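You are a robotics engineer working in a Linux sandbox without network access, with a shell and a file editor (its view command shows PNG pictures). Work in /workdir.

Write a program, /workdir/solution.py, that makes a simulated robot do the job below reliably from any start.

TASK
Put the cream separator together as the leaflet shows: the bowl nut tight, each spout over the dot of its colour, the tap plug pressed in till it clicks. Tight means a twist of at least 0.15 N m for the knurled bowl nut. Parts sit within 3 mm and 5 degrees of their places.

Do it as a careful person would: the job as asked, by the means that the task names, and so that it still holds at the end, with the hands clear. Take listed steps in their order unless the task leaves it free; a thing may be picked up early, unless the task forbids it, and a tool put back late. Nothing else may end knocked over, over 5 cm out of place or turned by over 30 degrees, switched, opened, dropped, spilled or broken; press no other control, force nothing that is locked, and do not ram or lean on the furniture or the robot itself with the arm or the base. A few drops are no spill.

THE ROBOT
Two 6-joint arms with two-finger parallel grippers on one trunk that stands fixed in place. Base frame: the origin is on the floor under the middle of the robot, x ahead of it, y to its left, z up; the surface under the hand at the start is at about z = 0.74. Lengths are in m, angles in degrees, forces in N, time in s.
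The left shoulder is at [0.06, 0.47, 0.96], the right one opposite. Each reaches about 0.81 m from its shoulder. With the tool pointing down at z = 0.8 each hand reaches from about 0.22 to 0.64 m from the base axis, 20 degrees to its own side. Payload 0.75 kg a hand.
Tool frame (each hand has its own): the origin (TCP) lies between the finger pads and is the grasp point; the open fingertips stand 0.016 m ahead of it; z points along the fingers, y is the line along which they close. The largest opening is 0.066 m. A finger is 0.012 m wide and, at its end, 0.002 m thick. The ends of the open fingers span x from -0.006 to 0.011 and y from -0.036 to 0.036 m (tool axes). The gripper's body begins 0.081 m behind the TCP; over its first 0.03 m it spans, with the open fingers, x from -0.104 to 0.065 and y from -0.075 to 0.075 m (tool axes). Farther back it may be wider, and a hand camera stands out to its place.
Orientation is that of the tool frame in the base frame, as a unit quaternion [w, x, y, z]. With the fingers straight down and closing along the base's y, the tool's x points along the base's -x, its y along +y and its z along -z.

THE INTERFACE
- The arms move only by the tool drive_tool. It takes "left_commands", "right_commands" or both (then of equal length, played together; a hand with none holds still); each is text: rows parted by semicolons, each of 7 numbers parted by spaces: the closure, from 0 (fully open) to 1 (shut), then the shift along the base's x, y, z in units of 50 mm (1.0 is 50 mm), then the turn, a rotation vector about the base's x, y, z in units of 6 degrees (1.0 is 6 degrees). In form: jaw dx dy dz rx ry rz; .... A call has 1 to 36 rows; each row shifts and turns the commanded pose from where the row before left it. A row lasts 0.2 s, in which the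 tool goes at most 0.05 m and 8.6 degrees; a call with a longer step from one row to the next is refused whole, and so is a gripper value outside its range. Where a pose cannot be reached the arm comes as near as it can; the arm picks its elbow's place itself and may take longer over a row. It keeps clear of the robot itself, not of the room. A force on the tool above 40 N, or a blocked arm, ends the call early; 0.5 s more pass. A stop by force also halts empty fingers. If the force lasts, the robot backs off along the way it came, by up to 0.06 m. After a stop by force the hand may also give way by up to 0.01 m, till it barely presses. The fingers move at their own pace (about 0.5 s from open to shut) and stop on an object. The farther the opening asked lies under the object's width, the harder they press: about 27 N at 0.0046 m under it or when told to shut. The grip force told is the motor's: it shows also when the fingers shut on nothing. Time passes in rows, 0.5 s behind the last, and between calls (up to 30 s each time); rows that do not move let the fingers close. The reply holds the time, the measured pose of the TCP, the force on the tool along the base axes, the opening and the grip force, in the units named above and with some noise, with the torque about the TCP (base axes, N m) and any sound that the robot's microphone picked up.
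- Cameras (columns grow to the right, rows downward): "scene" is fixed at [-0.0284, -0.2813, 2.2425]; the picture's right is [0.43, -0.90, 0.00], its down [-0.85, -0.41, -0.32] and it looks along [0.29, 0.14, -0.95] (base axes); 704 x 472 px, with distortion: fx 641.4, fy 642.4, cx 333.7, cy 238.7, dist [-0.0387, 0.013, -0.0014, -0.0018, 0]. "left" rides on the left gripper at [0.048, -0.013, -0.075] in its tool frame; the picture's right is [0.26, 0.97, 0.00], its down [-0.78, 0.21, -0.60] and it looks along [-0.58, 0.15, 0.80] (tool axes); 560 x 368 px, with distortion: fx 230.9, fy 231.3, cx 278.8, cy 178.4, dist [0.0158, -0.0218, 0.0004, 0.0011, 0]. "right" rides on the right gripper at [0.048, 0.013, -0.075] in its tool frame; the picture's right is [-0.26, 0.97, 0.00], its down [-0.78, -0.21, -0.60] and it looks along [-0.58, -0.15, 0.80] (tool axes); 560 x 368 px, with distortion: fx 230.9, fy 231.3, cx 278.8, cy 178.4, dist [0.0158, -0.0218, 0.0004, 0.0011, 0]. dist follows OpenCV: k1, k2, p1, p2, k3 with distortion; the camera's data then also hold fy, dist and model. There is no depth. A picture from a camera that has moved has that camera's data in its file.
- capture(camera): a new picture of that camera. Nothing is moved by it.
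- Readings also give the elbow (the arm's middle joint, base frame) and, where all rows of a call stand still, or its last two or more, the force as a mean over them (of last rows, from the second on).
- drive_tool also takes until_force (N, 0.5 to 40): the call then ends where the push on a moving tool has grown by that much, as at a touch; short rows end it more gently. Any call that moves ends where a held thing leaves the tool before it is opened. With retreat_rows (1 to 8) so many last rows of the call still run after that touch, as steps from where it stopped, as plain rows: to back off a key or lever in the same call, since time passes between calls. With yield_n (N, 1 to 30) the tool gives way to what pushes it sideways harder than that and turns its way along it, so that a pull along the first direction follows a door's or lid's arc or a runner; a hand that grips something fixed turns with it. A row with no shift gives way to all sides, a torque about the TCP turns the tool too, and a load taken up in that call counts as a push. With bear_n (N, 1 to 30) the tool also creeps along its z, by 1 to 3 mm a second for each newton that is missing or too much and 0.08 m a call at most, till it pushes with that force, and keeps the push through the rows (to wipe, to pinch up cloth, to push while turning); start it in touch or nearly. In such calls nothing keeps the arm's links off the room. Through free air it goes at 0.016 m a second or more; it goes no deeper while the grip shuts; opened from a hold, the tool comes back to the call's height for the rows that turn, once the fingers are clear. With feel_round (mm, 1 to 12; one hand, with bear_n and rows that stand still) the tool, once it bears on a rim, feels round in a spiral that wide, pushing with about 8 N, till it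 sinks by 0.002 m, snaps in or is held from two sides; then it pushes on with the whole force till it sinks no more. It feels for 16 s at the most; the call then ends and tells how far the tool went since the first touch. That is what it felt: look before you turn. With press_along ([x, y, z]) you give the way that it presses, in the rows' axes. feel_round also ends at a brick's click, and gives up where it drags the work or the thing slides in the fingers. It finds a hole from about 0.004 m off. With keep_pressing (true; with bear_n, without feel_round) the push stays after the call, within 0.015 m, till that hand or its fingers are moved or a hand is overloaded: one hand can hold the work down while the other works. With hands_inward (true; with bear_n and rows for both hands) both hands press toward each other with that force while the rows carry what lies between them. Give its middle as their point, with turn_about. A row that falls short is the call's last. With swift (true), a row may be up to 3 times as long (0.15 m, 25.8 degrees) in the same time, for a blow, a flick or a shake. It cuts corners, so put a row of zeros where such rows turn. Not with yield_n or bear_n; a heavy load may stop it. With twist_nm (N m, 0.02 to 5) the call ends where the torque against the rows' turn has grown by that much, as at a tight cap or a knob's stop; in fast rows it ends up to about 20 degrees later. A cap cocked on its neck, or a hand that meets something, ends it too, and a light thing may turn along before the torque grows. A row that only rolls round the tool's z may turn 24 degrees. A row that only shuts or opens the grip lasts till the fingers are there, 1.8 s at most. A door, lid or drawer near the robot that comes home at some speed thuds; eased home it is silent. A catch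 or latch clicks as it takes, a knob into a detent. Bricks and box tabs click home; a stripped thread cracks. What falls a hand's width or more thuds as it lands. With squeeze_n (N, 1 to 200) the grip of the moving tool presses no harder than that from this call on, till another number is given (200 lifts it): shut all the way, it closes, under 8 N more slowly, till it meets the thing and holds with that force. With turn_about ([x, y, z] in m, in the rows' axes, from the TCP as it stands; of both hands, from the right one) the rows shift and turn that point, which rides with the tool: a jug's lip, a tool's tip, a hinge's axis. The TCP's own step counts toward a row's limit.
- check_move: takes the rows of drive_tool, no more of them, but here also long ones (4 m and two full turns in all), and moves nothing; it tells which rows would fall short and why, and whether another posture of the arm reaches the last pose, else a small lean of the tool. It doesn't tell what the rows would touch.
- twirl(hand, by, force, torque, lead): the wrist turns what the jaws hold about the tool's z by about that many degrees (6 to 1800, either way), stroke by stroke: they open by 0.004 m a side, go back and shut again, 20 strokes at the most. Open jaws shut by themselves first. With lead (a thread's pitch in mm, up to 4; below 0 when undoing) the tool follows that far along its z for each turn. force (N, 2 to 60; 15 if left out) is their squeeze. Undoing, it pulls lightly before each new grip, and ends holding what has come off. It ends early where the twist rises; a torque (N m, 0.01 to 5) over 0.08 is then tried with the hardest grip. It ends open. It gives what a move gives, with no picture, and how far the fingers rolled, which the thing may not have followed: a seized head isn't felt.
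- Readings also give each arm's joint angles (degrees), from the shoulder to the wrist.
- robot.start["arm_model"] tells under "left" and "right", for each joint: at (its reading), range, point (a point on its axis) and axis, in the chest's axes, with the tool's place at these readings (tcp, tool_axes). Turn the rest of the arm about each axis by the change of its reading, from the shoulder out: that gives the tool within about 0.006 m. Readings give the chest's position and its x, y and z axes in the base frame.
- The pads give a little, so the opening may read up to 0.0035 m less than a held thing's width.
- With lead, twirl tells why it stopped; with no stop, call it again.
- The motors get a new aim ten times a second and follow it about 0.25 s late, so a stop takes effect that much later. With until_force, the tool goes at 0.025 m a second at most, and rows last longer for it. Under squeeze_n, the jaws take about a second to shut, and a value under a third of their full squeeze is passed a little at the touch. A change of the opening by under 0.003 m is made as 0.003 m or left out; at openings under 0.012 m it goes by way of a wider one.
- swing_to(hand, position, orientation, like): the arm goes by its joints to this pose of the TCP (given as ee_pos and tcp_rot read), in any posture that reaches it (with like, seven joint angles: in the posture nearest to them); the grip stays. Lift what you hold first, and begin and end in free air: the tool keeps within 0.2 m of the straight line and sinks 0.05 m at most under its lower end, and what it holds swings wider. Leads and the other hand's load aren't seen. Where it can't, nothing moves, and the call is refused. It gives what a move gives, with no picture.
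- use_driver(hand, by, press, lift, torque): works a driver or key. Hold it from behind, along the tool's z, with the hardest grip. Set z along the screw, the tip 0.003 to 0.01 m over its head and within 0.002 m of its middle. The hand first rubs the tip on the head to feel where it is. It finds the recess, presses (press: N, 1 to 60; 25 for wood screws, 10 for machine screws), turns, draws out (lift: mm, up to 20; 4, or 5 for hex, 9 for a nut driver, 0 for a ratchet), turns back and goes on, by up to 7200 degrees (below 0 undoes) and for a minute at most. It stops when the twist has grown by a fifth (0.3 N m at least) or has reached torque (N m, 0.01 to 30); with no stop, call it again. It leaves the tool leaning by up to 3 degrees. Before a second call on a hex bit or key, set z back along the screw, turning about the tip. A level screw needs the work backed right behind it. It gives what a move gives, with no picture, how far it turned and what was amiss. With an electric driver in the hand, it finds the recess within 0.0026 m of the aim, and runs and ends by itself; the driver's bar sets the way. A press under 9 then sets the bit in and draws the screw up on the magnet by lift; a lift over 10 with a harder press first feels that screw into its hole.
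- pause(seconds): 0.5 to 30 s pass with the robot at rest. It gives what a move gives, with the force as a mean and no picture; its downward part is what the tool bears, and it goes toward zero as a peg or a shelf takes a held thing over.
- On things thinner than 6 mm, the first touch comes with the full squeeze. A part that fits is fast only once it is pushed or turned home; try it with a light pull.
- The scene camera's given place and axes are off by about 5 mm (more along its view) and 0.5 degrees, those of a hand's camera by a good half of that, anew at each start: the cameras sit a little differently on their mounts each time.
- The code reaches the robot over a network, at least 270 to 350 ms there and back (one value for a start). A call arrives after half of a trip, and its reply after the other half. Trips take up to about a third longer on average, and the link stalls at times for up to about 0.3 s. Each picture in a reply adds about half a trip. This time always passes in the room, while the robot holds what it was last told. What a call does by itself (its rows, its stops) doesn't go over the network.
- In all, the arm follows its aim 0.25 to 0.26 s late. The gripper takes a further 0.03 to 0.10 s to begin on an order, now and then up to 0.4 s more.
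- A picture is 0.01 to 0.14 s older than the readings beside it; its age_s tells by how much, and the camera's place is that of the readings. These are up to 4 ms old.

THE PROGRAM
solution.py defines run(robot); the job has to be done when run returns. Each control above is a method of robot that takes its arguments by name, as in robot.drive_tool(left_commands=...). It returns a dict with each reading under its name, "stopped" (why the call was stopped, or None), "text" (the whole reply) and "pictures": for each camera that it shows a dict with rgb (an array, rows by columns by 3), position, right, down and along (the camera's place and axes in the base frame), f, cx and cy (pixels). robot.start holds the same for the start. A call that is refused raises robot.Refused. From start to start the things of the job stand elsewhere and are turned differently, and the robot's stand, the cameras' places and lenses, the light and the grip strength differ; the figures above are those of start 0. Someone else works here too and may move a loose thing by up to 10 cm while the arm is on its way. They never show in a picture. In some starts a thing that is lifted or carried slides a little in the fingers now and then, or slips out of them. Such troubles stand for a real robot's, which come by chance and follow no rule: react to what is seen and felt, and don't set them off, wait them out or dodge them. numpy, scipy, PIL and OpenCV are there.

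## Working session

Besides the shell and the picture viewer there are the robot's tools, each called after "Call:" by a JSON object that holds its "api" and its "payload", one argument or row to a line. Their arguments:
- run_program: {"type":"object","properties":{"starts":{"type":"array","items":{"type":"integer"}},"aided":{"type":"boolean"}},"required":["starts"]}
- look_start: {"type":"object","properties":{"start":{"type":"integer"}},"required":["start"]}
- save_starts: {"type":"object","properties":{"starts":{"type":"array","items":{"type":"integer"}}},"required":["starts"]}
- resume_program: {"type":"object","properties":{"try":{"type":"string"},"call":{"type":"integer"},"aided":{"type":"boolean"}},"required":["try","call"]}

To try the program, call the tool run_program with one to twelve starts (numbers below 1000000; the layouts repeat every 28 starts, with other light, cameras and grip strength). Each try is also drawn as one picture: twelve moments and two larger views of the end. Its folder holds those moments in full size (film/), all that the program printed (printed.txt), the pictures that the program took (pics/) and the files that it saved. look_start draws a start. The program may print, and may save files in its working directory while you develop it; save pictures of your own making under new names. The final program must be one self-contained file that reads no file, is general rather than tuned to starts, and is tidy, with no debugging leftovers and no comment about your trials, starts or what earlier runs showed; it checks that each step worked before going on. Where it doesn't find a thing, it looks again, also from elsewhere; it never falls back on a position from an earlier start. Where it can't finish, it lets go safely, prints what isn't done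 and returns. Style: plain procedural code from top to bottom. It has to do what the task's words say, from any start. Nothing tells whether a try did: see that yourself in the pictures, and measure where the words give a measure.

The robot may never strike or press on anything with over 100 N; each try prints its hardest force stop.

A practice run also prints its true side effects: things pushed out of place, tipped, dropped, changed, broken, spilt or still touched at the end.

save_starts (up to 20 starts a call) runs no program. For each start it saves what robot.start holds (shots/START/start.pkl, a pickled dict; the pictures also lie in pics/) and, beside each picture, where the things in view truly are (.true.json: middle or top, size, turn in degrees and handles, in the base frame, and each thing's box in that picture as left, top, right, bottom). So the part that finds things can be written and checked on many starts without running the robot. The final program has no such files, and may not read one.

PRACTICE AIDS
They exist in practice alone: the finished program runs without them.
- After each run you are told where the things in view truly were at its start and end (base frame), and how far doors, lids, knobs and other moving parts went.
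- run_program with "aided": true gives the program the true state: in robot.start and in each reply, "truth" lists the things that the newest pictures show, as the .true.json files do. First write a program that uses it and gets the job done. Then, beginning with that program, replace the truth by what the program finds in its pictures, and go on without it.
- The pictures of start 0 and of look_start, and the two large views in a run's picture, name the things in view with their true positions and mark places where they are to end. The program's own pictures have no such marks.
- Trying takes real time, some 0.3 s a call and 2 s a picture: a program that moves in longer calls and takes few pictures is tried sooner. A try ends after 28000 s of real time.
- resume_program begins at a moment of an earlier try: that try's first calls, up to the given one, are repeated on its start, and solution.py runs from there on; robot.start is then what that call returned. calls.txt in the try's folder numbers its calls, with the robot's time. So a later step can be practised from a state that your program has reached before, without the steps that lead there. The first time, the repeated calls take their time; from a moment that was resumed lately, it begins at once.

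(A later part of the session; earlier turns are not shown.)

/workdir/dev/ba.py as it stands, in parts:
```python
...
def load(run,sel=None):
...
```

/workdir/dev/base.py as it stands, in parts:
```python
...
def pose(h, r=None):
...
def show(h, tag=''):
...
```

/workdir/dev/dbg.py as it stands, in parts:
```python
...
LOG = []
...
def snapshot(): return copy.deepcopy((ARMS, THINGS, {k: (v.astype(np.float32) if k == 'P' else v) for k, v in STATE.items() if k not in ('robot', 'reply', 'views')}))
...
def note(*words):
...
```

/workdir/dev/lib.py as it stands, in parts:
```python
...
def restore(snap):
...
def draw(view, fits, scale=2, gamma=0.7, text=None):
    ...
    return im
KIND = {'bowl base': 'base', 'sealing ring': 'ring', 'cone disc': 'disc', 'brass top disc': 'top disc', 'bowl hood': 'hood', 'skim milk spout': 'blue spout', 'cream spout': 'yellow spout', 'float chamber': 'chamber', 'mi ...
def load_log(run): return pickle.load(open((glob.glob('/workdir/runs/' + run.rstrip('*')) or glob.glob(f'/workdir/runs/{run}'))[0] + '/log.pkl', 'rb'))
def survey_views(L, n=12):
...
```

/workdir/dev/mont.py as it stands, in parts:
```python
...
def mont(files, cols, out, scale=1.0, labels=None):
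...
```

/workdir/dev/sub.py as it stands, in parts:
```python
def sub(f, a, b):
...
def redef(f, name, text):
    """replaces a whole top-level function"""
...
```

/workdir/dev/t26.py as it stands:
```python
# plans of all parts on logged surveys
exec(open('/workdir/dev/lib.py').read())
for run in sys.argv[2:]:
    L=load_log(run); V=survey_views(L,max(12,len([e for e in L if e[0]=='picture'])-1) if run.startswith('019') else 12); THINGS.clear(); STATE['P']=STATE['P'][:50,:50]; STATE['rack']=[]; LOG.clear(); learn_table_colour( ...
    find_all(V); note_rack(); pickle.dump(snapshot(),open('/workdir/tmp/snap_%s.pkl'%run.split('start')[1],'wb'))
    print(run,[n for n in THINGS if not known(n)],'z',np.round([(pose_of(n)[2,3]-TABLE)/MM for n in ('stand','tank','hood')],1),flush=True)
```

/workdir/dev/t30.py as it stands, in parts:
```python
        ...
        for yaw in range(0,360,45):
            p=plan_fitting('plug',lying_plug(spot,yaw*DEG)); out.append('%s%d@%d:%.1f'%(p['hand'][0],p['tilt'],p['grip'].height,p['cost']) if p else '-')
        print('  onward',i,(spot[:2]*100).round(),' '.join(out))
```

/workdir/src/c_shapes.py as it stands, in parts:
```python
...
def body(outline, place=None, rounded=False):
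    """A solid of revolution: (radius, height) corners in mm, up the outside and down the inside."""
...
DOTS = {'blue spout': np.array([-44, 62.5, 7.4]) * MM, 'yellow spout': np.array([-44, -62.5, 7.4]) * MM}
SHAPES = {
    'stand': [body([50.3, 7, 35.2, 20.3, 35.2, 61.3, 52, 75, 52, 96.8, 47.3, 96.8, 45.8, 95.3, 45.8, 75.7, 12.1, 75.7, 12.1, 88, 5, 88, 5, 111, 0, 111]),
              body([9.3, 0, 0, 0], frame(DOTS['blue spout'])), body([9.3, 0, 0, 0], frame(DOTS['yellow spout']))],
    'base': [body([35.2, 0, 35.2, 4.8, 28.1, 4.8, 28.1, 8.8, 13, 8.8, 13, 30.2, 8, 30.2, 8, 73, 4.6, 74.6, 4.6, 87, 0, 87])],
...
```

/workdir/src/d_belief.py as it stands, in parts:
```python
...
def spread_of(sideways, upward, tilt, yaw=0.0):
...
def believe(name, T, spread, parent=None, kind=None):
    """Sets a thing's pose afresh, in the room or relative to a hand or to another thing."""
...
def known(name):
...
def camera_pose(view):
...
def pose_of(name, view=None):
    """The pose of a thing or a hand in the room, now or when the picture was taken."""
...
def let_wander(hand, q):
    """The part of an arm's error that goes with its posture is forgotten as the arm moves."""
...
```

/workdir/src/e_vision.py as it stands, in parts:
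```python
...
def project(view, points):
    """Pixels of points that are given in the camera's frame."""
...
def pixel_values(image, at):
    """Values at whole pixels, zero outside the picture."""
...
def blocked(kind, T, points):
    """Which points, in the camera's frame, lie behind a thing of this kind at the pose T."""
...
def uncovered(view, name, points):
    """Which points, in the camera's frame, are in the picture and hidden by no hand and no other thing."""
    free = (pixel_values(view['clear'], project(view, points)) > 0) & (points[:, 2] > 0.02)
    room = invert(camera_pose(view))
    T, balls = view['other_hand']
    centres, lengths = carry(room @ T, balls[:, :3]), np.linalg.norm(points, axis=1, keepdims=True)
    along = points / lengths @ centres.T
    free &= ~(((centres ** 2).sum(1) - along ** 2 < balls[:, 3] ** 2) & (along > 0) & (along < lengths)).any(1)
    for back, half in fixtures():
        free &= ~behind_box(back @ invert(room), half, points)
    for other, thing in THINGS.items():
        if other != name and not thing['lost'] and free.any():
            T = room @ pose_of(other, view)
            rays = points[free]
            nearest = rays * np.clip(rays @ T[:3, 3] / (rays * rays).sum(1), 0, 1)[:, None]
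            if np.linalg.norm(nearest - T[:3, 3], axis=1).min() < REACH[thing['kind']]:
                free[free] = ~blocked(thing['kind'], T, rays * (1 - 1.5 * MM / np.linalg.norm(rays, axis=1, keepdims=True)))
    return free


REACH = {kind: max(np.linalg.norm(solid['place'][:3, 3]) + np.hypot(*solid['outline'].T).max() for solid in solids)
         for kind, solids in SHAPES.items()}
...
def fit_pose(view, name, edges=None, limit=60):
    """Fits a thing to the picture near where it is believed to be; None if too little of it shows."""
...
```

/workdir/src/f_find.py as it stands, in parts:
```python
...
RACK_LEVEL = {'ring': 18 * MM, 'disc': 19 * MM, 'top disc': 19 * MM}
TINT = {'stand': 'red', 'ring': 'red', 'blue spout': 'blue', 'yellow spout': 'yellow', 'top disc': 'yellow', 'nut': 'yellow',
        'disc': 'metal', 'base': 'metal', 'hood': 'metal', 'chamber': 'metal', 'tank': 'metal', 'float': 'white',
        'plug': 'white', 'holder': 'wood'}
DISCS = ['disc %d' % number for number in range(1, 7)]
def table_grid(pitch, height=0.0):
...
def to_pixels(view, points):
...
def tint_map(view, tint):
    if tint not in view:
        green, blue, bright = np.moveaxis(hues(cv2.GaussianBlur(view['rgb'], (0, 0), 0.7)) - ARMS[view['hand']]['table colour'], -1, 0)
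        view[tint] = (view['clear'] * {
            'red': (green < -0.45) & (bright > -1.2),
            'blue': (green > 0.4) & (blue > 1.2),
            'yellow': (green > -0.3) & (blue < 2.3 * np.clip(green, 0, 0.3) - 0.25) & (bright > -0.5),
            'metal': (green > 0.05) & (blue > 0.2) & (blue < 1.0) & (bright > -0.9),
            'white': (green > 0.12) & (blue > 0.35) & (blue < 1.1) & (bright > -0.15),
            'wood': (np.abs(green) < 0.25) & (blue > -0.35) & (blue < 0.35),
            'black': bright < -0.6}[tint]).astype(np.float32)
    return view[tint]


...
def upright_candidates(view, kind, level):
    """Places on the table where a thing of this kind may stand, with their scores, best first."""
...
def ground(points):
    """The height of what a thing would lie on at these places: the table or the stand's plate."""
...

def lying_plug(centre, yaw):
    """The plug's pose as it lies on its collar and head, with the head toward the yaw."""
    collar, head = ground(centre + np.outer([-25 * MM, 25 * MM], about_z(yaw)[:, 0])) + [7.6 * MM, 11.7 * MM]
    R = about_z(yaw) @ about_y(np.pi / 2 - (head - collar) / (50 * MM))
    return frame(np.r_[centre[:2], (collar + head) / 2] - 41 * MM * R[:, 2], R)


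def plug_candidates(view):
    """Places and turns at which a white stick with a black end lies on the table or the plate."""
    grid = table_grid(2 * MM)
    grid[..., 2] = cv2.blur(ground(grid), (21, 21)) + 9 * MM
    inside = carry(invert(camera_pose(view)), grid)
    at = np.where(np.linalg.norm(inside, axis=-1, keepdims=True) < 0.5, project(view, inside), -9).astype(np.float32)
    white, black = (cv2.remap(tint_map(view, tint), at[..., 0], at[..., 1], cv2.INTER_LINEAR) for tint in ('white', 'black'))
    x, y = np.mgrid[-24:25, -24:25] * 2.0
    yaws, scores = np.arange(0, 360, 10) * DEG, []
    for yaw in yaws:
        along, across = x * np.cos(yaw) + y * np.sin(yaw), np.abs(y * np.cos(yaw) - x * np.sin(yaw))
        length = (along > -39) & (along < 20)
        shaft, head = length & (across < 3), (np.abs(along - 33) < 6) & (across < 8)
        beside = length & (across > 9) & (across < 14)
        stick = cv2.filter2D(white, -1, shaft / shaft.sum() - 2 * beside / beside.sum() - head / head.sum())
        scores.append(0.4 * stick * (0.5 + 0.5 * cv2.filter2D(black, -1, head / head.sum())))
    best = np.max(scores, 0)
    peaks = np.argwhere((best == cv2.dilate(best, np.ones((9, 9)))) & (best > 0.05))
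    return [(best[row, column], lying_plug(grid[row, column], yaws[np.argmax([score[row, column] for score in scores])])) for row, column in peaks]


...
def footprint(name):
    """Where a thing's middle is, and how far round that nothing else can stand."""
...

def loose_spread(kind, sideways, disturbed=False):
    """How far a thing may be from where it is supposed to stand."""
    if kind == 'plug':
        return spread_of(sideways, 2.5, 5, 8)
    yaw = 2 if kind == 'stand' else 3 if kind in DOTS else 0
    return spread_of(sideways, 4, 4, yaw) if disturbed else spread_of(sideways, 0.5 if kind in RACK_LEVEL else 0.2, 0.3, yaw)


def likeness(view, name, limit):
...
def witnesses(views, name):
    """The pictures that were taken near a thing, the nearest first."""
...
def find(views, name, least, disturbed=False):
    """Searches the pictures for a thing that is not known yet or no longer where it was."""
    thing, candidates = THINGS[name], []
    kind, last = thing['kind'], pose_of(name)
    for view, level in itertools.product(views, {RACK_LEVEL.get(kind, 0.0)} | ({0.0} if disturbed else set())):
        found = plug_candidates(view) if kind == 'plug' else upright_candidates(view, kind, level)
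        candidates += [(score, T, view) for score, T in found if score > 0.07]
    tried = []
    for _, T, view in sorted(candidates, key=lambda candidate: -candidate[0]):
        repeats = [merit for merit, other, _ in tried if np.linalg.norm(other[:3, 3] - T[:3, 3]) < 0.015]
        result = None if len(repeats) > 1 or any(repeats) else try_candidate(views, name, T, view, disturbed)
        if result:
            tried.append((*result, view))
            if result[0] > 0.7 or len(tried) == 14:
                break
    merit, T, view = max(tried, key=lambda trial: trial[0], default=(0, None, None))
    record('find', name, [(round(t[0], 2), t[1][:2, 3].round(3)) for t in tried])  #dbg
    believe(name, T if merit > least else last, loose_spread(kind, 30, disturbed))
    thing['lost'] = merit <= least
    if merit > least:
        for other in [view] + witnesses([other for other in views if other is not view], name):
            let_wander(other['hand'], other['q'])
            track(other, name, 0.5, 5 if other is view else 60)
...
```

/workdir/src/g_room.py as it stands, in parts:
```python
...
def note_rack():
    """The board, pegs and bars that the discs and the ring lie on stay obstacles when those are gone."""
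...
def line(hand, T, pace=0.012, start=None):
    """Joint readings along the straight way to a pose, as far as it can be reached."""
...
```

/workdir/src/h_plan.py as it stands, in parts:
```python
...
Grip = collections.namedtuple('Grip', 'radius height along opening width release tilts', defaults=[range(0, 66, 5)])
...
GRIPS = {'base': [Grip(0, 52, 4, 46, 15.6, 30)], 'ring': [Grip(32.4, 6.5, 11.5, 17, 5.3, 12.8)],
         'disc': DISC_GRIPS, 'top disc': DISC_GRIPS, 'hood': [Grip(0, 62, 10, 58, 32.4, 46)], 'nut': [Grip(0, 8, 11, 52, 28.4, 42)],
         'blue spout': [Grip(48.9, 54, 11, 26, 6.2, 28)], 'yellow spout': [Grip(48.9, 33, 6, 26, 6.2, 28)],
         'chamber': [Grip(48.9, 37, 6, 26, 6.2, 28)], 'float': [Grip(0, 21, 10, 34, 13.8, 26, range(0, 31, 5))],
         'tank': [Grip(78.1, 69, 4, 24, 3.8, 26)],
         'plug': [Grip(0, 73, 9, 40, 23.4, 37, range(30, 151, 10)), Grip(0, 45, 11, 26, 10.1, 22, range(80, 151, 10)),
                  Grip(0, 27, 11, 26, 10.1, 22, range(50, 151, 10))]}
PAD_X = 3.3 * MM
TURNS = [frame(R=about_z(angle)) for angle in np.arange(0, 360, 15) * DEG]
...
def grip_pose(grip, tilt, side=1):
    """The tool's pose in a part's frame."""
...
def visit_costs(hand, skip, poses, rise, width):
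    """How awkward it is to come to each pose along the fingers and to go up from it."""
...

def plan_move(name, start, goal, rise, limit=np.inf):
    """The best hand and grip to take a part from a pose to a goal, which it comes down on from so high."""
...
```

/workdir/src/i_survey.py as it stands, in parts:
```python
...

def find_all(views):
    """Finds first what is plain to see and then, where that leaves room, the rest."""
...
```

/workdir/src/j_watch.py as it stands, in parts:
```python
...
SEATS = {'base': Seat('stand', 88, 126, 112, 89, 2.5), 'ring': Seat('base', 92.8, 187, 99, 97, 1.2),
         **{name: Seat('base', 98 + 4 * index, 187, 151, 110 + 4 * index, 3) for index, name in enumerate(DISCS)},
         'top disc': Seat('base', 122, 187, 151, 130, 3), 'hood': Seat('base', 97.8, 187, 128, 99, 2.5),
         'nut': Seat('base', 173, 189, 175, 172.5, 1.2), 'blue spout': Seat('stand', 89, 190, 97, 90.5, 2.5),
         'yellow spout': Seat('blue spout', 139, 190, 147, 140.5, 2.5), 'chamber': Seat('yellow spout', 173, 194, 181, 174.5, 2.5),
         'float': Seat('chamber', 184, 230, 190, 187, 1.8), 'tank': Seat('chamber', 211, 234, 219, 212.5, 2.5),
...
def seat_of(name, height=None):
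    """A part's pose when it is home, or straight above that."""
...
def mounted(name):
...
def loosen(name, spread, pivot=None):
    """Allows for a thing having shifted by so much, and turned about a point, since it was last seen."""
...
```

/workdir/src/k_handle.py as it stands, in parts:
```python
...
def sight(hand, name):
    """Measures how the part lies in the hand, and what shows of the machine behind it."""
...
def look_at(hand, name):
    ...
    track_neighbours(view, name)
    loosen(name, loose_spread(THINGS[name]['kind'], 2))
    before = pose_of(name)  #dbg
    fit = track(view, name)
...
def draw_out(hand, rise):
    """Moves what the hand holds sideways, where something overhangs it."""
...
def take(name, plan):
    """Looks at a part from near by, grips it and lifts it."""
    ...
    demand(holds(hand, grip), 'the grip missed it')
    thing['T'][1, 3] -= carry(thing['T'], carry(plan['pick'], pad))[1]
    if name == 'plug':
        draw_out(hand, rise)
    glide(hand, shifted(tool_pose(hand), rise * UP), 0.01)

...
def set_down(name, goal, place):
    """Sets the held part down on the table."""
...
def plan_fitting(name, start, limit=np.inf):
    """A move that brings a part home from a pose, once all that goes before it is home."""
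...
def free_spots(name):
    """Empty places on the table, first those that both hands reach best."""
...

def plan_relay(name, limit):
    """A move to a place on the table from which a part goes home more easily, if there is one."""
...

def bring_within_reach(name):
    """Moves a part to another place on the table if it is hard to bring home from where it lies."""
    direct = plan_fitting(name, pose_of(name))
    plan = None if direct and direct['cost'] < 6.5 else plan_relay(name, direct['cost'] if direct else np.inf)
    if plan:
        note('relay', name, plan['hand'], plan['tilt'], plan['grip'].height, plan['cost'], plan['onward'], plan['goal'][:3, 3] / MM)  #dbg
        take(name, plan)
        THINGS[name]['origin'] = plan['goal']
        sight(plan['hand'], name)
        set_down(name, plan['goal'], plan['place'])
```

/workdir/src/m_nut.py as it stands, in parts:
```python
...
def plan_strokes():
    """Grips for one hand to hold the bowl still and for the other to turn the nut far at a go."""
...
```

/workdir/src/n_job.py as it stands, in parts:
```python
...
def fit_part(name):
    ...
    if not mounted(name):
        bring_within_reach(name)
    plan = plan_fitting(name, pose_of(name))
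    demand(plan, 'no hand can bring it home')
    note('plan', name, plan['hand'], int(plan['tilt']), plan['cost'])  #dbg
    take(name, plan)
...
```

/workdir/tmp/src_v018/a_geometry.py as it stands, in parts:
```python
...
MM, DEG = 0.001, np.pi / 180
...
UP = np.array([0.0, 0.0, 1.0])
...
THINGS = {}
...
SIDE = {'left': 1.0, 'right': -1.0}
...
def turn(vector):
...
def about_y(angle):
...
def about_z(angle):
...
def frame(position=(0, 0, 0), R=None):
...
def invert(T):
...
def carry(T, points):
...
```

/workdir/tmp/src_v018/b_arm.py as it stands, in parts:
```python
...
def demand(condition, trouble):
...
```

View /workdir/tmp/m.png

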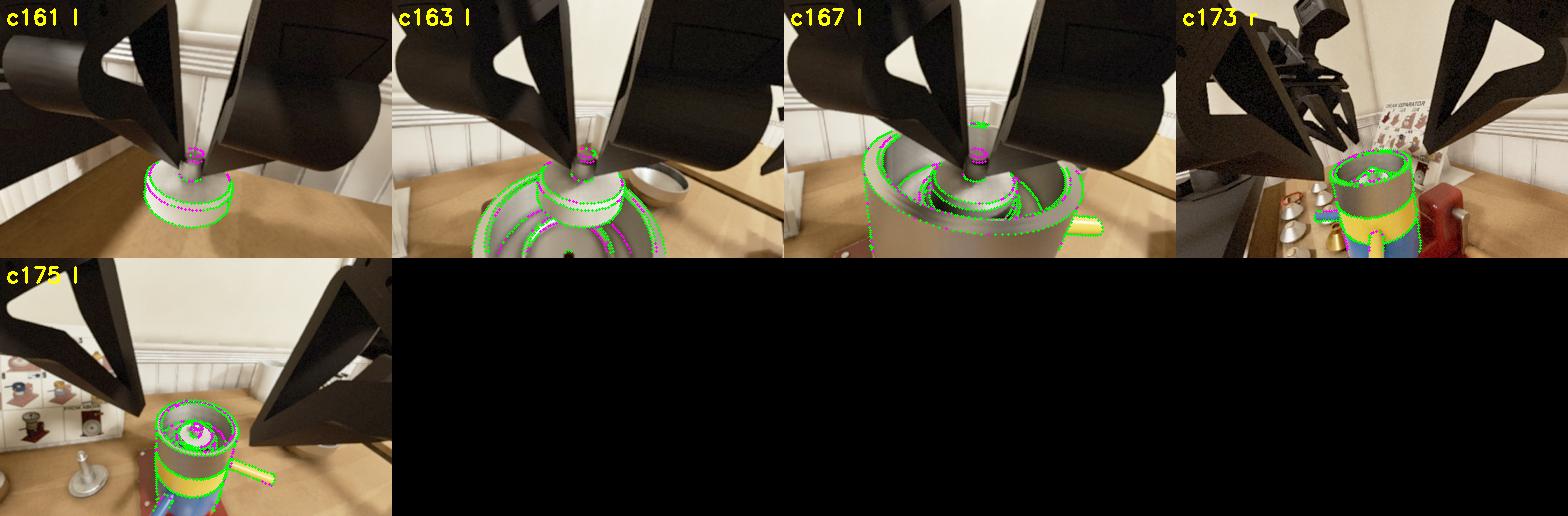

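```bash
cd /workdir; python - <<'EOF'
exec(open('/workdir/dev/sub.py').read())
# stand without dots; dots by colour
sub('c', """12.1, 75.7, 12.1, 88, 5, 88, 5, 111, 0, 111]),
              body([9.3, 0, 0, 0], frame(DOTS['blue spout'])), body([9.3, 0, 0, 0], frame(DOTS['yellow spout']))],""",
 """12.1, 75.7, 12.1, 88, 5, 88, 5, 111, 0, 111])],""")
redef('f','loose_spread','''
def loose_spread(kind, sideways, disturbed=False):
    """How far a thing may be from where it is supposed to stand."""
    if kind == 'plug':
        return spread_of(sideways, 2.5, 5, 8) if disturbed else spread_of(sideways, 1, 2, 8)
    yaw = 3 if kind in DOTS else 0
    return spread_of(sideways, 4, 4, yaw) if disturbed else spread_of(sideways, 0.5 if kind in RACK_LEVEL else 0.2, 0.3, yaw)
''')
redef('f','lying_plug','''
def lying_plug(centre, yaw):
    """The plug's pose as it rests there with its head toward the yaw: its weight as low as the ground lets it be."""
    along, radius = np.array([[0, 8, 16, 26, 36, 46, 56, 64, 70, 76, 81], [4.4, 4.4, 7.6, 5, 5, 5, 5, 11.7, 11.7, 11.7, 11.7]]) * MM
    lowest = ground(centre + np.outer(along - 41 * MM, about_z(yaw)[:, 0])) + radius
    slopes = np.arange(-0.1, 0.3, 0.005)
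    heights = (lowest - np.outer(slopes, along - 55 * MM)).max(1)
    slope = slopes[heights.argmin()]
    R = about_z(yaw) @ about_y(np.pi / 2 - slope)
    return frame(np.r_[centre[:2], heights.min() - 14 * MM * slope] - 41 * MM * R[:, 2], R)
''')
sub('i', '''def find_all(views):''', '''def find_dots(views):
    """Turns the stand's frame to where its two coloured dots show."""
    yaws, votes = np.arange(-180, 180, 0.25) * DEG, 0
    patch = np.array([[x, y, 0] for x in range(-9, 10, 2) for y in range(-9, 10, 2) if np.hypot(x, y) < 9.3]) * MM
    for view in witnesses(views, 'stand'):
        let_wander(view['hand'], view['q'])
        fit = fit_pose(view, 'stand')
        for name in DOTS if fit and fit['quality'] > 0.5 else ():
            points = np.concatenate([carry(fit['T'], (DOTS[name] + patch) @ about_z(yaw).T) for yaw in yaws])
            shares = pixel_values(tint_map(view, TINT[name]), project(view, points)).reshape(len(yaws), -1).mean(1)
            middles = carry(fit['T'], [about_z(yaw) @ DOTS[name] for yaw in yaws])
            votes += (shares * uncovered(view, 'stand', middles) * ~blocked('stand', fit['T'], middles)) ** 4
    demand(np.max(votes) > 0.3, 'the dots are nowhere to be seen')
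    note('dots', float(yaws[np.argmax(votes)] / DEG), float(np.max(votes)))  #dbg
    THINGS['stand']['T'] = THINGS['stand']['T'] @ frame(R=about_z(yaws[np.argmax(votes)]))


def find_all(views):''')
sub('i', '''    note_rack()
''', '''    find_dots(views)
    note_rack()
''')
redef('h','plan_move','''
def all_holds(kind):
    """Every way of holding a part, each with the tool's poses all round the part's axis."""
    holds = []
    for (rank, grip), hand in itertools.product(enumerate(GRIPS[kind]), SIDE):
        for tilt, sign, side in itertools.product(grip.tilts, (1, -1), (1, -1) if grip.radius else (1,)):
            extra = 1.5 * rank + (0 if kind == 'plug' else ((sign * tilt - 25) / 35) ** 2)
            holds.append({'hand': hand, 'grip': grip, 'poses': [way @ grip_pose(grip, sign * tilt, side) for way in TURNS],
                          'costs': np.full(len(TURNS), extra), 'cost': extra})
            holds[-1]['tilt'] = sign * tilt  #dbg
    return holds


def with_costs(name, hold, role, poses, costs):
    """Adds a visit to a hold. A round part can be picked and placed from different sides, a spout cannot."""
    if name not in DOTS:
        return dict(hold, cost=hold['cost'] + costs.min(), **{role: poses[costs.argmin()]})
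    costs = hold['costs'] + costs
    return dict(hold, costs=costs, cost=costs.min(), pick=poses[costs.argmin()], place=poses[costs.argmin()])


def picking(name, holds, start, limit=np.inf):
    """Those holds that can take a part from a pose. The plug's shaft swings round between the shutting jaws."""
    able = []
    for hold in (hold for hold in holds if hold['cost'] < limit):
        grip = hold['grip']
        skews = np.array([0, -20, 20, -40, 40] if name == 'plug' and grip.height < 60 else [0])
        swings = [frame(grip.height * MM * UP, turn(skew * DEG * start[2, :3])) @ frame(-grip.height * MM * UP) for skew in skews]
        poses = [swing @ T for swing in swings for T in hold['poses']]
        costs = visit_costs(hold['hand'], [] if len(skews) > 1 else [name], [start @ T for T in poses], 0.05, grip.opening * MM)
        able.append(with_costs(name, hold, 'pick', poses, costs + np.repeat(skews / 30, len(TURNS)) ** 2))
    return sorted((hold for hold in able if hold['cost'] < limit), key=lambda hold: hold['cost'])


def placing(name, holds, goal, rise, limit=np.inf):
    """Those holds that can bring a part down to a goal from so high, the best first."""
    able = [with_costs(name, hold, 'place', hold['poses'],
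                       visit_costs(hold['hand'], [name], [goal @ T for T in hold['poses']], rise, hold['grip'].release * MM))
            for hold in holds if hold['cost'] < limit]
    return sorted((hold for hold in able if hold['cost'] < limit), key=lambda hold: hold['cost'])
''')
sub('h', "'float': [Grip(0, 21, 10, 34, 13.8, 26, range(0, 31, 5))]", "'float': [Grip(0, 21, 10, 34, 13.8, 26, range(0, 41, 5))]")
sub('h', """Grip(0, 45, 11, 26, 10.1, 22, range(80, 151, 10)),
                  Grip(0, 27, 11, 26, 10.1, 22, range(50, 151, 10))]}""", """Grip(0, 43, 12, 36, 10.1, 24, range(50, 151, 10)),
                  Grip(0, 30, 12, 30, 10.1, 24, range(50, 151, 10))]}""")
redef('k','plan_fitting','''
def homing(name):
    """The holds that can bring a part home, once all that goes before it is home."""
    seat, earlier = SEATS[name], list(SEATS)[:list(SEATS).index(name)]
    waiting = {other: THINGS[other]['T'] for other in earlier if known(other) and not mounted(other)}
    for other in waiting:
        THINGS[other]['T'] = seat_of(other)
    holds = placing(name, all_holds(THINGS[name]['kind']), seat_of(name, seat.release), (seat.clear - seat.release) * MM)
    for other, T in waiting.items():
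        THINGS[other]['T'] = T
    return holds
''')
redef('k','plan_relay','''
def plan_relay(name, homeward, limit):
    """A move to a place on the table from which a part goes home more easily, if there is one."""
    kind, best = THINGS[name]['kind'], None
    goals = [THINGS[name]['origin']] if kind in RACK_LEVEL and 'origin' in THINGS[name] else []
    for spot, yaw in itertools.product(free_spots(name), np.arange(6) * np.pi / 3 if name == 'plug' or name in DOTS else [0]):
        goals.append(lying_plug(spot, yaw) if name == 'plug' else frame(spot, about_z(yaw)))
    picks = picking(name, all_holds(kind), pose_of(name))
    for goal in goals if picks else ():
        onward = picking(name, homeward, goal, limit - picks[0]['cost'] / 2 - 0.5)
        moves = onward and placing(name, picks, goal, 0.05, 2 * (limit - onward[0]['cost']))
        if moves:
            best, limit = dict(moves[0], goal=goal), onward[0]['cost'] + moves[0]['cost'] / 2
            best['onward'] = onward[0]['cost'], onward[0]['hand'][0], onward[0]['tilt']  #dbg
    return best
''')
redef('k','bring_within_reach','''
def bring_within_reach(name):
    """Moves a part to another place on the table if it is hard to bring home from where it lies."""
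    homeward = homing(name)
    direct = min((hold['cost'] for hold in picking(name, homeward, pose_of(name))), default=np.inf)
    plan = homeward and direct > homeward[0]['cost'] + 4 and plan_relay(name, homeward, direct - 1)
    if plan:
        note('relay', name, plan['hand'], plan['tilt'], plan['grip'].height, plan['cost'], plan['onward'], plan['goal'][:3, 3] / MM)  #dbg
        take(name, plan)
        THINGS[name]['origin'] = plan['goal']
        sight(plan['hand'], name)
        set_down(name, plan['goal'], plan['place'])
''')
sub('n', """    plan = plan_fitting(name, pose_of(name))
    demand(plan, 'no hand can bring it home')
""", """    plans = picking(name, homing(name), pose_of(name))
    demand(plans, 'no hand can bring it home')
    plan = plans[0]
""")
sub('k', """    thing['T'][1, 3] -= carry(thing['T'], carry(plan['pick'], pad))[1]
    if name == 'plug':
        draw_out(hand, rise)
""", """    gripped = carry(plan['pick'], pad)
    place = carry(thing['T'], gripped) * [1, 0, 1]
    if name == 'plug':
        axis = thing['T'][:3, 2]
        swing = np.cross(axis, [0, -np.sign(axis[1]), 0])
        thing['T'][:3, :3] = turn(swing / (np.linalg.norm(swing) + 1e-9) * np.arcsin(abs(axis[1]))) @ thing['T'][:3, :3]
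    thing['T'][:3, 3] = place - thing['T'][:3, :3] @ gripped
    if name == 'plug':
        draw_out(hand, rise)
""")
sub('k', "loosen(name, loose_spread(THINGS[name]['kind'], 2))\n    before", "loosen(name, loose_spread(THINGS[name]['kind'], 2, name == 'plug'))\n    before")
EOF
cat > dev/t28.py <<'EOF'
# plans for every part
exec(open('/workdir/dev/lib.py').read())
def tell(name):
    H=homing(name); P=picking(name,H,pose_of(name)); d=P[0] if P else None
    txt='%s '%name.replace('disc ','d').replace(' spout','')[:3]+('%s%d:%.1f'%(d['hand'][0],d['tilt'],d['cost']) if d else 'None')
    direct=d['cost'] if d else np.inf; p=None
    if H and direct>H[0]['cost']+4:
        p=plan_relay(name,H,direct-1); txt+=' relay '+('%s%d@%d:%.1f>%.1f%s%d'%(p['hand'][0],p['tilt'],p['grip'].height,p['cost'],*p['onward']) if p else 'NONE')
    return txt,direct,p
only=sys.argv[2].split(',') if len(sys.argv)>2 else list(SEATS)
for n in sys.argv[1].split(','):
    restore(pickle.load(open('/workdir/tmp/snap_%s.pkl'%n,'rb'))); line=[]; t0=time.time()
    for name in SEATS:
        if not known(name): continue
        if name=='blue spout' and known('plug') and 'plug' in only:
            txt,_,p=tell('plug'); line.append(txt)
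            if p: THINGS['plug']['T']=p['goal']
        if name in only:
            txt,c,_=tell(name)
            if name not in DISCS[1:5] or c>4: line.append(txt)
        believe(name,invert(pose_of('stand'))@seat_of(name),np.zeros(6),'stand')
        if name=='nut' and name in only:
            try: s=plan_strokes(); line.append('STR %s %s %d'%(s['hand'][0],s['tilt'],round(s['stroke']/DEG)))
            except RuntimeError as e: line.append('STR NONE')
    print(n,(pose_of('stand')[:2,3]*100).round().astype(int),'%.0fs'%(time.time()-t0),', '.join(line),flush=True)
EOF
sed -i "s/find_all(V); note_rack();/find_all(V); find_dots(V); note_rack();/; s/,flush=True)/,[e[2] for e in LOG if e[0]=='note' and 'dots' in e[2]],flush=True)/" dev/t26.py
export OMP_NUM_THREADS=1 OPENBLAS_NUM_THREADS=1
(python dev/t26.py x $(cd runs; ls -d 018*) > tmp/a.txt 2>&1 &  python dev/t26.py x $(cd runs; ls -d 019*) > tmp/b.txt 2>&1; wait); cat tmp/a.txt tmp/b.txt
```

```text
018_start0 [] z [0.  0.  0.1] ['dots 0.00 3.07']
018_start13 [] z [0.1 0.  0.1] ['dots -0.75 3.00']
018_start15 [] z [0.  0.  0.1] ['dots -0.75 3.46']
018_start17 [] z [0.  0.  0.1] ['dots -0.75 3.66']
018_start18 [] z [0.1 0.  0.1] ['dots -0.50 1.59']
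018_start2 [] z [0.1 0.1 0.2] ['dots 0.75 2.69']
018_start23 [] z [0.1 0.1 0.2] ['dots 0.00 4.43']
018_start24 [] z [ 0.  -0.   0.1] ['dots 0.00 0.57']
018_start27 [] z [0.  0.1 0.1] ['dots -0.25 4.12']
018_start5 ['plug'] z [0.1 0.  0.1] ['dots -0.50 2.74']
018_start7 ['holder'] z [ 0.  -0.   0.2] ['dots -0.25 2.48']
018_start8 [] z [0.1 0.  0.1] ['dots -1.00 3.80']
019_start10 [] z [0.1 0.  0.1] ['dots -1.25 3.38']
019_start11 [] z [-0.   0.2  0.1] ['dots 0.50 2.21']
019_start12 [] z [0.  0.  0.2] ['dots -1.00 3.47']
019_start14 [] z [-0.  -0.   0.1] ['dots -0.50 3.36']
019_start16 [] z [-0.  -0.   0.2] ['dots 0.75 3.71']
019_start19 [] z [0.1 0.  0.1] ['dots 0.00 2.89']
019_start25 [] z [0.1 0.  0.2] ['dots -1.00 3.54']
019_start26 ['plug'] z [0.2 0.1 0.2] ['dots 0.00 10.82']
019_start3 ['plug'] z [0.1 0.  0.2] ['dots 0.50 2.94']
019_start4 [] z [ 0.1 -0.   0.2] ['dots -0.25 5.62']
019_start6 [] z [0.1 0.1 0.1] ['dots 0.00 2.94']
019_start9 [] z [0.  0.  0.1] ['dots -0.50 3.10']
```

```bash
cd /workdir; cat dev/t27.py; cat dev/plugs.py | head -20; export OMP_NUM_THREADS=1 OPENBLAS_NUM_THREADS=1; (python dev/t27.py 3,26 > tmp/a.txt 2>&1 & python dev/t27.py 5,17 > tmp/b.txt 2>&1; wait); cat tmp/a.txt tmp/b.txt | cut -c1-400
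```

```text
# plug candidates and merits, from snapshot + logged pictures
exec(open('/workdir/dev/lib.py').read())
if len(sys.argv)>2: exec(open(sys.argv[2]).read())
for n in sys.argv[1].split(','):
    run=glob.glob('/workdir/runs/01[89]_start'+n)[0].split('/')[-1]
    L=load_log(run); V=survey_views(L,max(12,len([e for e in L if e[0]=='picture'])-1) if run.startswith('019') else 12)
    restore(pickle.load(open('/workdir/tmp/snap_%s.pkl'%n,'rb'))); old=footprint('plug')[0] if known('plug') else None; THINGS['plug']['lost']=True; LOG.clear(); t0=time.time()
    ok=find(V,'plug',0.5); F=[e for e in LOG if e[0]=='find'][-1][2]
    s=pose_of('stand')[:2,3]
    print(n,ok,'' if old is None else 'moved %d'%(np.linalg.norm(footprint('plug')[0]-old)/MM),[(float(m),((p-s)/MM).round().astype(int).tolist()) for m,p in F if m>0][:5],len(F),'%.0fs'%(time.time()-t0),flush=True)
exec(open('/workdir/dev/lib.py').read())
import os
rows={}
for d in sorted(glob.glob('/workdir/runs/%s*'%sys.argv[1])):
    if not os.path.exists(d+'/log.pkl'): continue
    L=pickle.load(open(d+'/log.pkl','rb')); P=[e for e in L if e[0]=='picture']
    T=[t for e in P for t in (e[4]['things'] if isinstance(e[4],dict) else e[4] or []) if t['name']=='tap plug']
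    n=[e[2] for e in L if e[0]=='note' and e[2].startswith('find plug')]
    restore(P[-1][3]); s=pose_of('stand')[:3,3]
    print(d[-8:], 'stand',(s[:2]/MM).round(), 'plug rel', T and (((np.array(T[0]['centre'])-s)/MM).round(), T[0]['yaw'], T[0]['tilt']), 'belief', not THINGS['plug']['lost'], ((footprint('plug')[0]-s)/MM).round(), pose_of('plug')[:3,2].round(2))
3 False  [(0.46, [-18, 41]), (0.43, [-72, 70])] 14 11s
26 False  [] 14 17s
5 True  [(0.53, [120, 72]), (0.42, [44, 50])] 14 10s
17 True moved 1 [(0.55, [-163, -111]), (0.43, [-95, -85])] 14 10s
```

```bash
cd /workdir; cat > dev/t32.py <<'EOF'
exec(open('/workdir/dev/lib.py').read())
ims=[]
for n,rel in (('26',(122,-80)),('3',(-18,41)),('3',(-72,70)),('5',(90,60))):
    run=glob.glob('/workdir/runs/01[89]_start'+n)[0].split('/')[-1]
    L=load_log(run); V=survey_views(L,max(12,len([e for e in L if e[0]=='picture'])-1) if run.startswith('019') else 12)
    restore(pickle.load(open('/workdir/tmp/snap_%s.pkl'%n,'rb')))
    c=pose_of('stand')[:3,3]+np.r_[rel,10]*MM; K=6; R=42; S=3
    W=sorted([v for v in V if pixel_values(v['clear'],to_pixels(v,c[None]))[0]],key=lambda v:np.linalg.norm(camera_pose(v)[:3,3]-c))[:K]
    for v in W:
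        im=draw(v,[],S,gamma=0.55); u=(np.array(v['size'][::-1])-to_pixels(v,c[None])[0])*S
        im=cv2.getRectSubPix(im,(int(2*R*S),int(2*R*S)),(float(u[0]),float(u[1]))); cv2.putText(im,n+v['hand'][0],(3,16),0,0.6,(0,255,255),2); ims.append(im)
    ims+=[ims[-1]*0]*(K-len(W))
mont(ims,K,'/workdir/tmp/m.png')
EOF
python dev/t32.py
```

```text
(no output)
```

View /workdir/tmp/m.png

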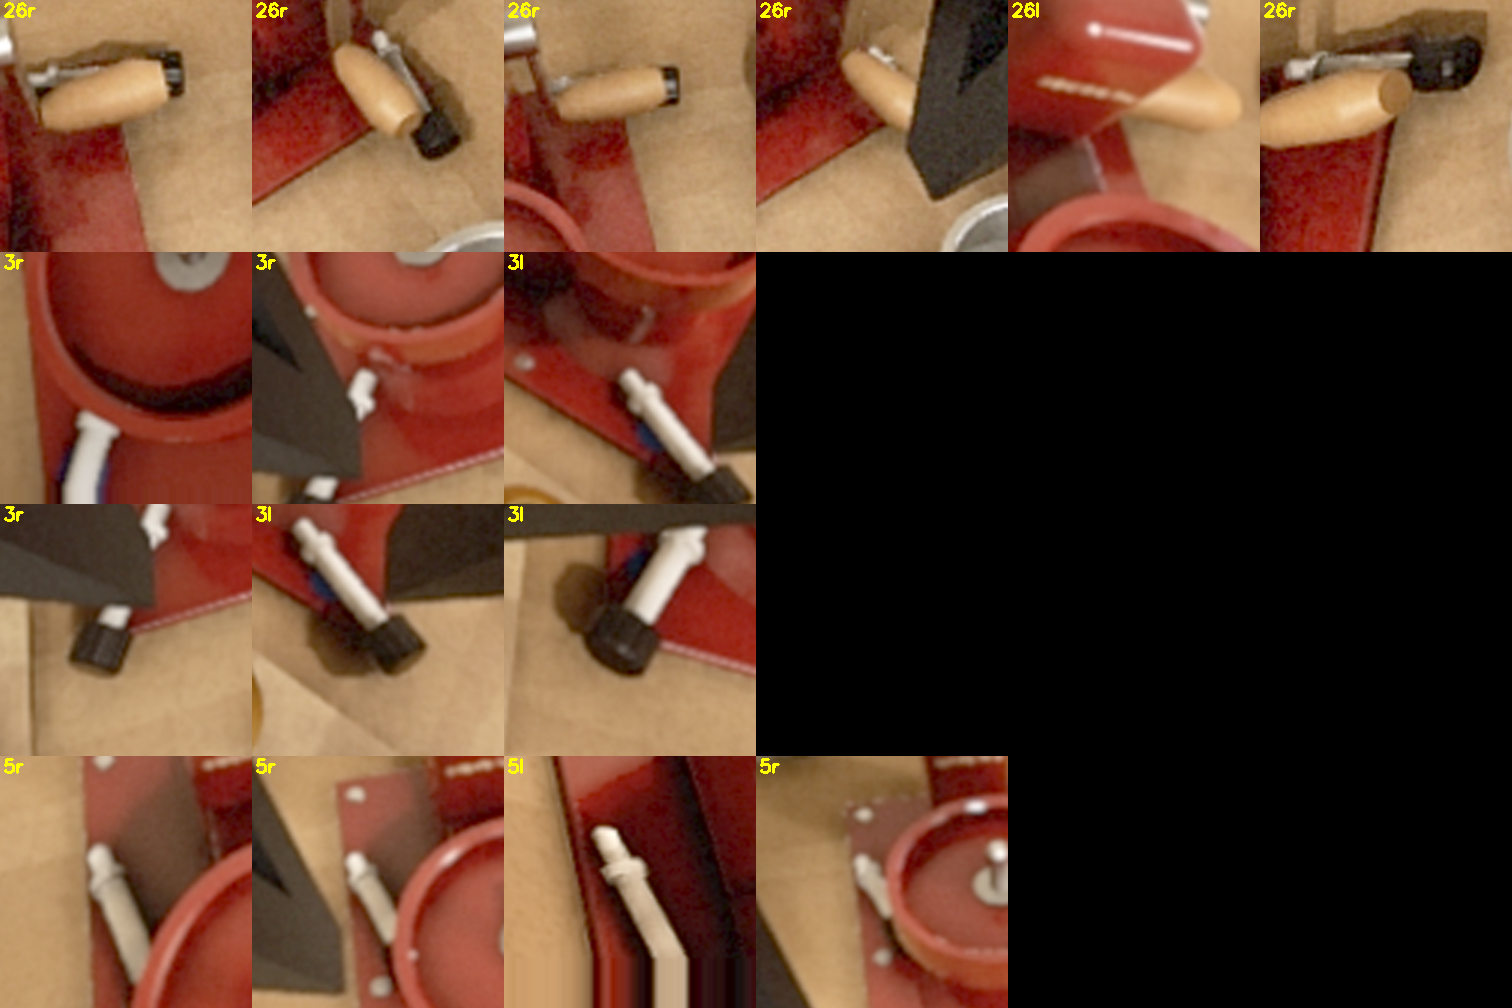

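```bash
cd /workdir; python - <<'EOF'
exec(open('/workdir/dev/sub.py').read())
sub('e', """            if np.linalg.norm(nearest - T[:3, 3], axis=1).min() < REACH[thing['kind']]:
                free[free] = ~blocked(thing['kind'], T, rays * (1 - 1.5 * MM / np.linalg.norm(rays, axis=1, keepdims=True)))
""", """            near = np.flatnonzero(free)[np.linalg.norm(nearest - T[:3, 3], axis=1) < REACH[thing['kind']]]
            if len(near):
                free[near] = ~blocked(thing['kind'], T, points[near] * (1 - 1.5 * MM / lengths[near]))
""")
sub('f', "'black': bright < -0.6}", "'black': (bright < -0.8) & (green > -0.25)}")
redef('f','plug_candidates','''
def plug_scores(views):
    """For each place and turn, how plainly the pictures together show a pale stick with a black end lying there."""
    grid = table_grid(2.5 * MM)
    grid[..., 2] = cv2.blur(ground(grid), (17, 17)) + 9 * MM
    sums = np.zeros((3,) + grid.shape[:2], np.float32)
    for view in views:
        points = carry(invert(camera_pose(view)), grid)
        distances = np.linalg.norm(points, axis=-1)
        shown = distances < 0.48
        shown[shown] = uncovered(view, 'plug', points[shown])
        at = project(view, points).astype(np.float32)
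        tints = [cv2.remap(tint_map(view, tint), at[..., 0], at[..., 1], cv2.INTER_LINEAR) for tint in ('metal', 'black')]
        sums += np.array(tints + [np.ones(shown.shape)]) * shown * (points[..., 2] > 0) * (0.25 / distances) ** 2
    pale, black, seen = sums / (sums[2] + 0.1)
    x, y = np.mgrid[-22:23, -22:23] * 2.5
    share = lambda image, part: cv2.filter2D(image, -1, part / part.sum())
    yaws, scores = np.arange(0, 360, 7.5) * DEG, []
    for yaw in yaws:
        along, across = x * np.cos(yaw) + y * np.sin(yaw), np.abs(y * np.cos(yaw) - x * np.sin(yaw))
        shaft, head = (along > -40) & (along < 21) & (across < 3.5), (np.abs(along - 32) < 8) & (across < 9)
        beside = (along > -52) & (along < 21) & (across < 14) & ((across > 9) | (along < -44))
        stick = np.maximum(share(pale, shaft) - 1.5 * share(pale, beside), 0) / (0.25 + 0.75 * share(seen, shaft))
        knob = (share(black - pale, head) + 0.15) / (0.4 + 0.75 * share(seen, head))
        scores.append(np.sqrt(stick * np.maximum(knob, 0)))
    return grid, yaws, np.array(scores)


def find_plug(views, least):
    grid, yaws, scores = plug_scores(views)
    yaw, row, column = np.unravel_index(scores.argmax(), scores.shape)
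    rest = scores.max(0); rest[max(row - 20, 0):row + 20, max(column - 20, 0):column + 20] = 0; note('plug score', float(scores.max()), float(rest.max()), grid[row, column] / MM, yaws[yaw] / DEG)  #dbg
    if scores.max() > least:
        believe('plug', lying_plug(grid[row, column], yaws[yaw]), loose_spread('plug', 3))
    return scores.max() > least
''')
sub('f', """    thing, candidates = THINGS[name], []
""", """    if name == 'plug':
        return find_plug(views, least)
    thing, candidates = THINGS[name], []
""")
sub('f', """        found = plug_candidates(view) if kind == 'plug' else upright_candidates(view, kind, level)
        candidates += [(score, T, view) for score, T in found if score > 0.07]
""", """        candidates += [(score, T, view) for score, T in upright_candidates(view, kind, level) if score > 0.07]
""")
EOF
cat > dev/t27.py <<'EOF'
# plug finder, from snapshot + logged pictures; updates the snapshot
exec(open('/workdir/dev/lib.py').read())
for n in sys.argv[1].split(','):
    run=glob.glob('/workdir/runs/01[89]_start'+n)[0].split('/')[-1]
    L=load_log(run); V=survey_views(L,12)
    restore(pickle.load(open('/workdir/tmp/snap_%s.pkl'%n,'rb'))); THINGS['plug']['lost']=True; LOG.clear(); t0=time.time()
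    ok=find(V,'plug',0.3)
    T=[t for e in L if e[0]=='picture' for t in (e[4]['things'] if isinstance(e[4],dict) else e[4] or []) if t['name']=='tap plug']
    print(n,LOG[-1][2],'%.0fs'%(time.time()-t0),T and ((footprint('plug')[0]-T[0]['centre'])/MM).round(),flush=True)
    pickle.dump(snapshot(),open('/workdir/tmp/snap_%s.pkl'%n,'wb'))
EOF
export OMP_NUM_THREADS=1 OPENBLAS_NUM_THREADS=1; A=0,2,3,4,5,6,7,8,9,10,11,12; B=13,14,15,16,17,18,19,23,24,25,26,27; (python dev/t27.py $A > tmp/a.txt 2>&1 & python dev/t27.py $B > tmp/b.txt 2>&1; wait); cat tmp/a.txt tmp/b.txt | cut -c1-200
```

```text
0 plug score 0.79 0.64 [300.  -87.5 749. ] 255.00 3s []
2 plug score 0.89 0.74 [ 530. -255.  749.] 165.00 3s [ 9.  2. -0.]
3 plug score 0.89 0.56 [352.5 -37.5 755.2] 150.00 3s []
4 plug score 0.72 0.66 [180.  587.5 749. ] 105.00 3s [-463.  590.   -0.]
5 plug score 0.90 0.74 [520.  -97.5 755.6] 202.50 3s []
6 plug score 0.85 0.59 [287.5 -65.  749. ] 45.00 3s [ 2. -0. -0.]
7 plug score 0.86 0.72 [575.   12.5 749. ] 0.00 3s [14.  0. -0.]
8 plug score 0.77 0.76 [190.  137.5 749. ] 315.00 3s [-140.  347.   -0.]
9 plug score 0.77 0.62 [285.  10. 749.] 270.00 3s []
10 plug score 0.64 0.59 [ 327.5 -135.   751.1] 67.50 3s []
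11 plug score 0.85 0.65 [ 320.  -100.   751.1] 210.00 3s [-4.  6. -0.]
12 plug score 0.93 0.71 [482.5 -40.  754.3] 232.50 3s [ 1. -8. -1.]
13 plug score 0.87 0.62 [652.5 -72.5 749. ] 60.00 3s []
14 plug score 0.82 0.64 [ 475.  -172.5  749. ] 67.50 3s [ 9.  1. -0.]
15 plug score 0.78 0.64 [ 270.  -120.   751.1] 285.00 3s [-4. -3. -2.]
16 plug score 0.84 0.68 [ 565.  -135.   751.5] 225.00 3s [ 9. -0. -0.]
17 plug score 0.83 0.57 [ 335.  -247.5  749. ] 15.00 3s [-2. -5. -0.]
18 plug score 0.79 0.53 [287.5 145.  749. ] 90.00 3s []
19 plug score 0.84 0.67 [ 440.  -312.5  749. ] 67.50 3s []
23 plug score 0.90 0.78 [347.5 -22.5 749. ] 0.00 3s [ 5. -3. -0.]
24 plug score 0.81 0.64 [ 265.  -222.5  749. ] 195.00 3s [-13.  -6.  -0.]
25 plug score 0.65 0.58 [347.5 365.  749. ] 352.50 3s [-109.  563.  -10.]
26 plug score 0.74 0.73 [ 202.5 -115.   749. ] 60.00 3s []
27 plug score 0.87 0.75 [257.5 -90.  749. ] 150.00 3s []
```

```bash
cd /workdir; cat > dev/t33.py <<'EOF'
exec(open('/workdir/dev/lib.py').read())
src=open('/workdir/src/f_find.py').read(); i=src.index('def plug_scores'); j=src.index('def find_plug')
exec(src[i:j].replace('return grid, yaws, np.array(scores)','return grid,yaws,np.array(scores),pale,black,seen'))
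ims=[]
for n in sys.argv[1].split(','):
    run=glob.glob('/workdir/runs/01[89]_start'+n)[0].split('/')[-1]
    L=load_log(run); V=survey_views(L,12); restore(pickle.load(open('/workdir/tmp/snap_%s.pkl'%n,'rb'))); THINGS['plug']['lost']=True
    grid,yaws,S,pale,black,seen=plug_scores(V); best=S.max(0)
    im=(np.dstack([pale+0.3*(1-seen),pale+0.15*seen,pale+black]).clip(0,1)*255).astype(np.uint8); im=cv2.resize(im,None,fx=1.3,fy=1.3)[::-1,::-1].copy()
    for r,c in np.argwhere((best==cv2.dilate(best,np.ones((25,25))))&(best>0.45)):
        p=(int((best.shape[1]-c)*1.3),int((best.shape[0]-r)*1.3)); cv2.circle(im,p,22,(0,255,0)); cv2.putText(im,'%d'%(100*best[r,c]),(p[0]+20,p[1]-12),0,0.45,(0,255,255))
    cv2.putText(im,n,(5,20),0,0.7,(0,255,255),2); ims.append(im)
mont(ims,2,'/workdir/tmp/m.png')
EOF
python dev/t33.py 4,25,26,10,23,5
```

```text
(no output)
```

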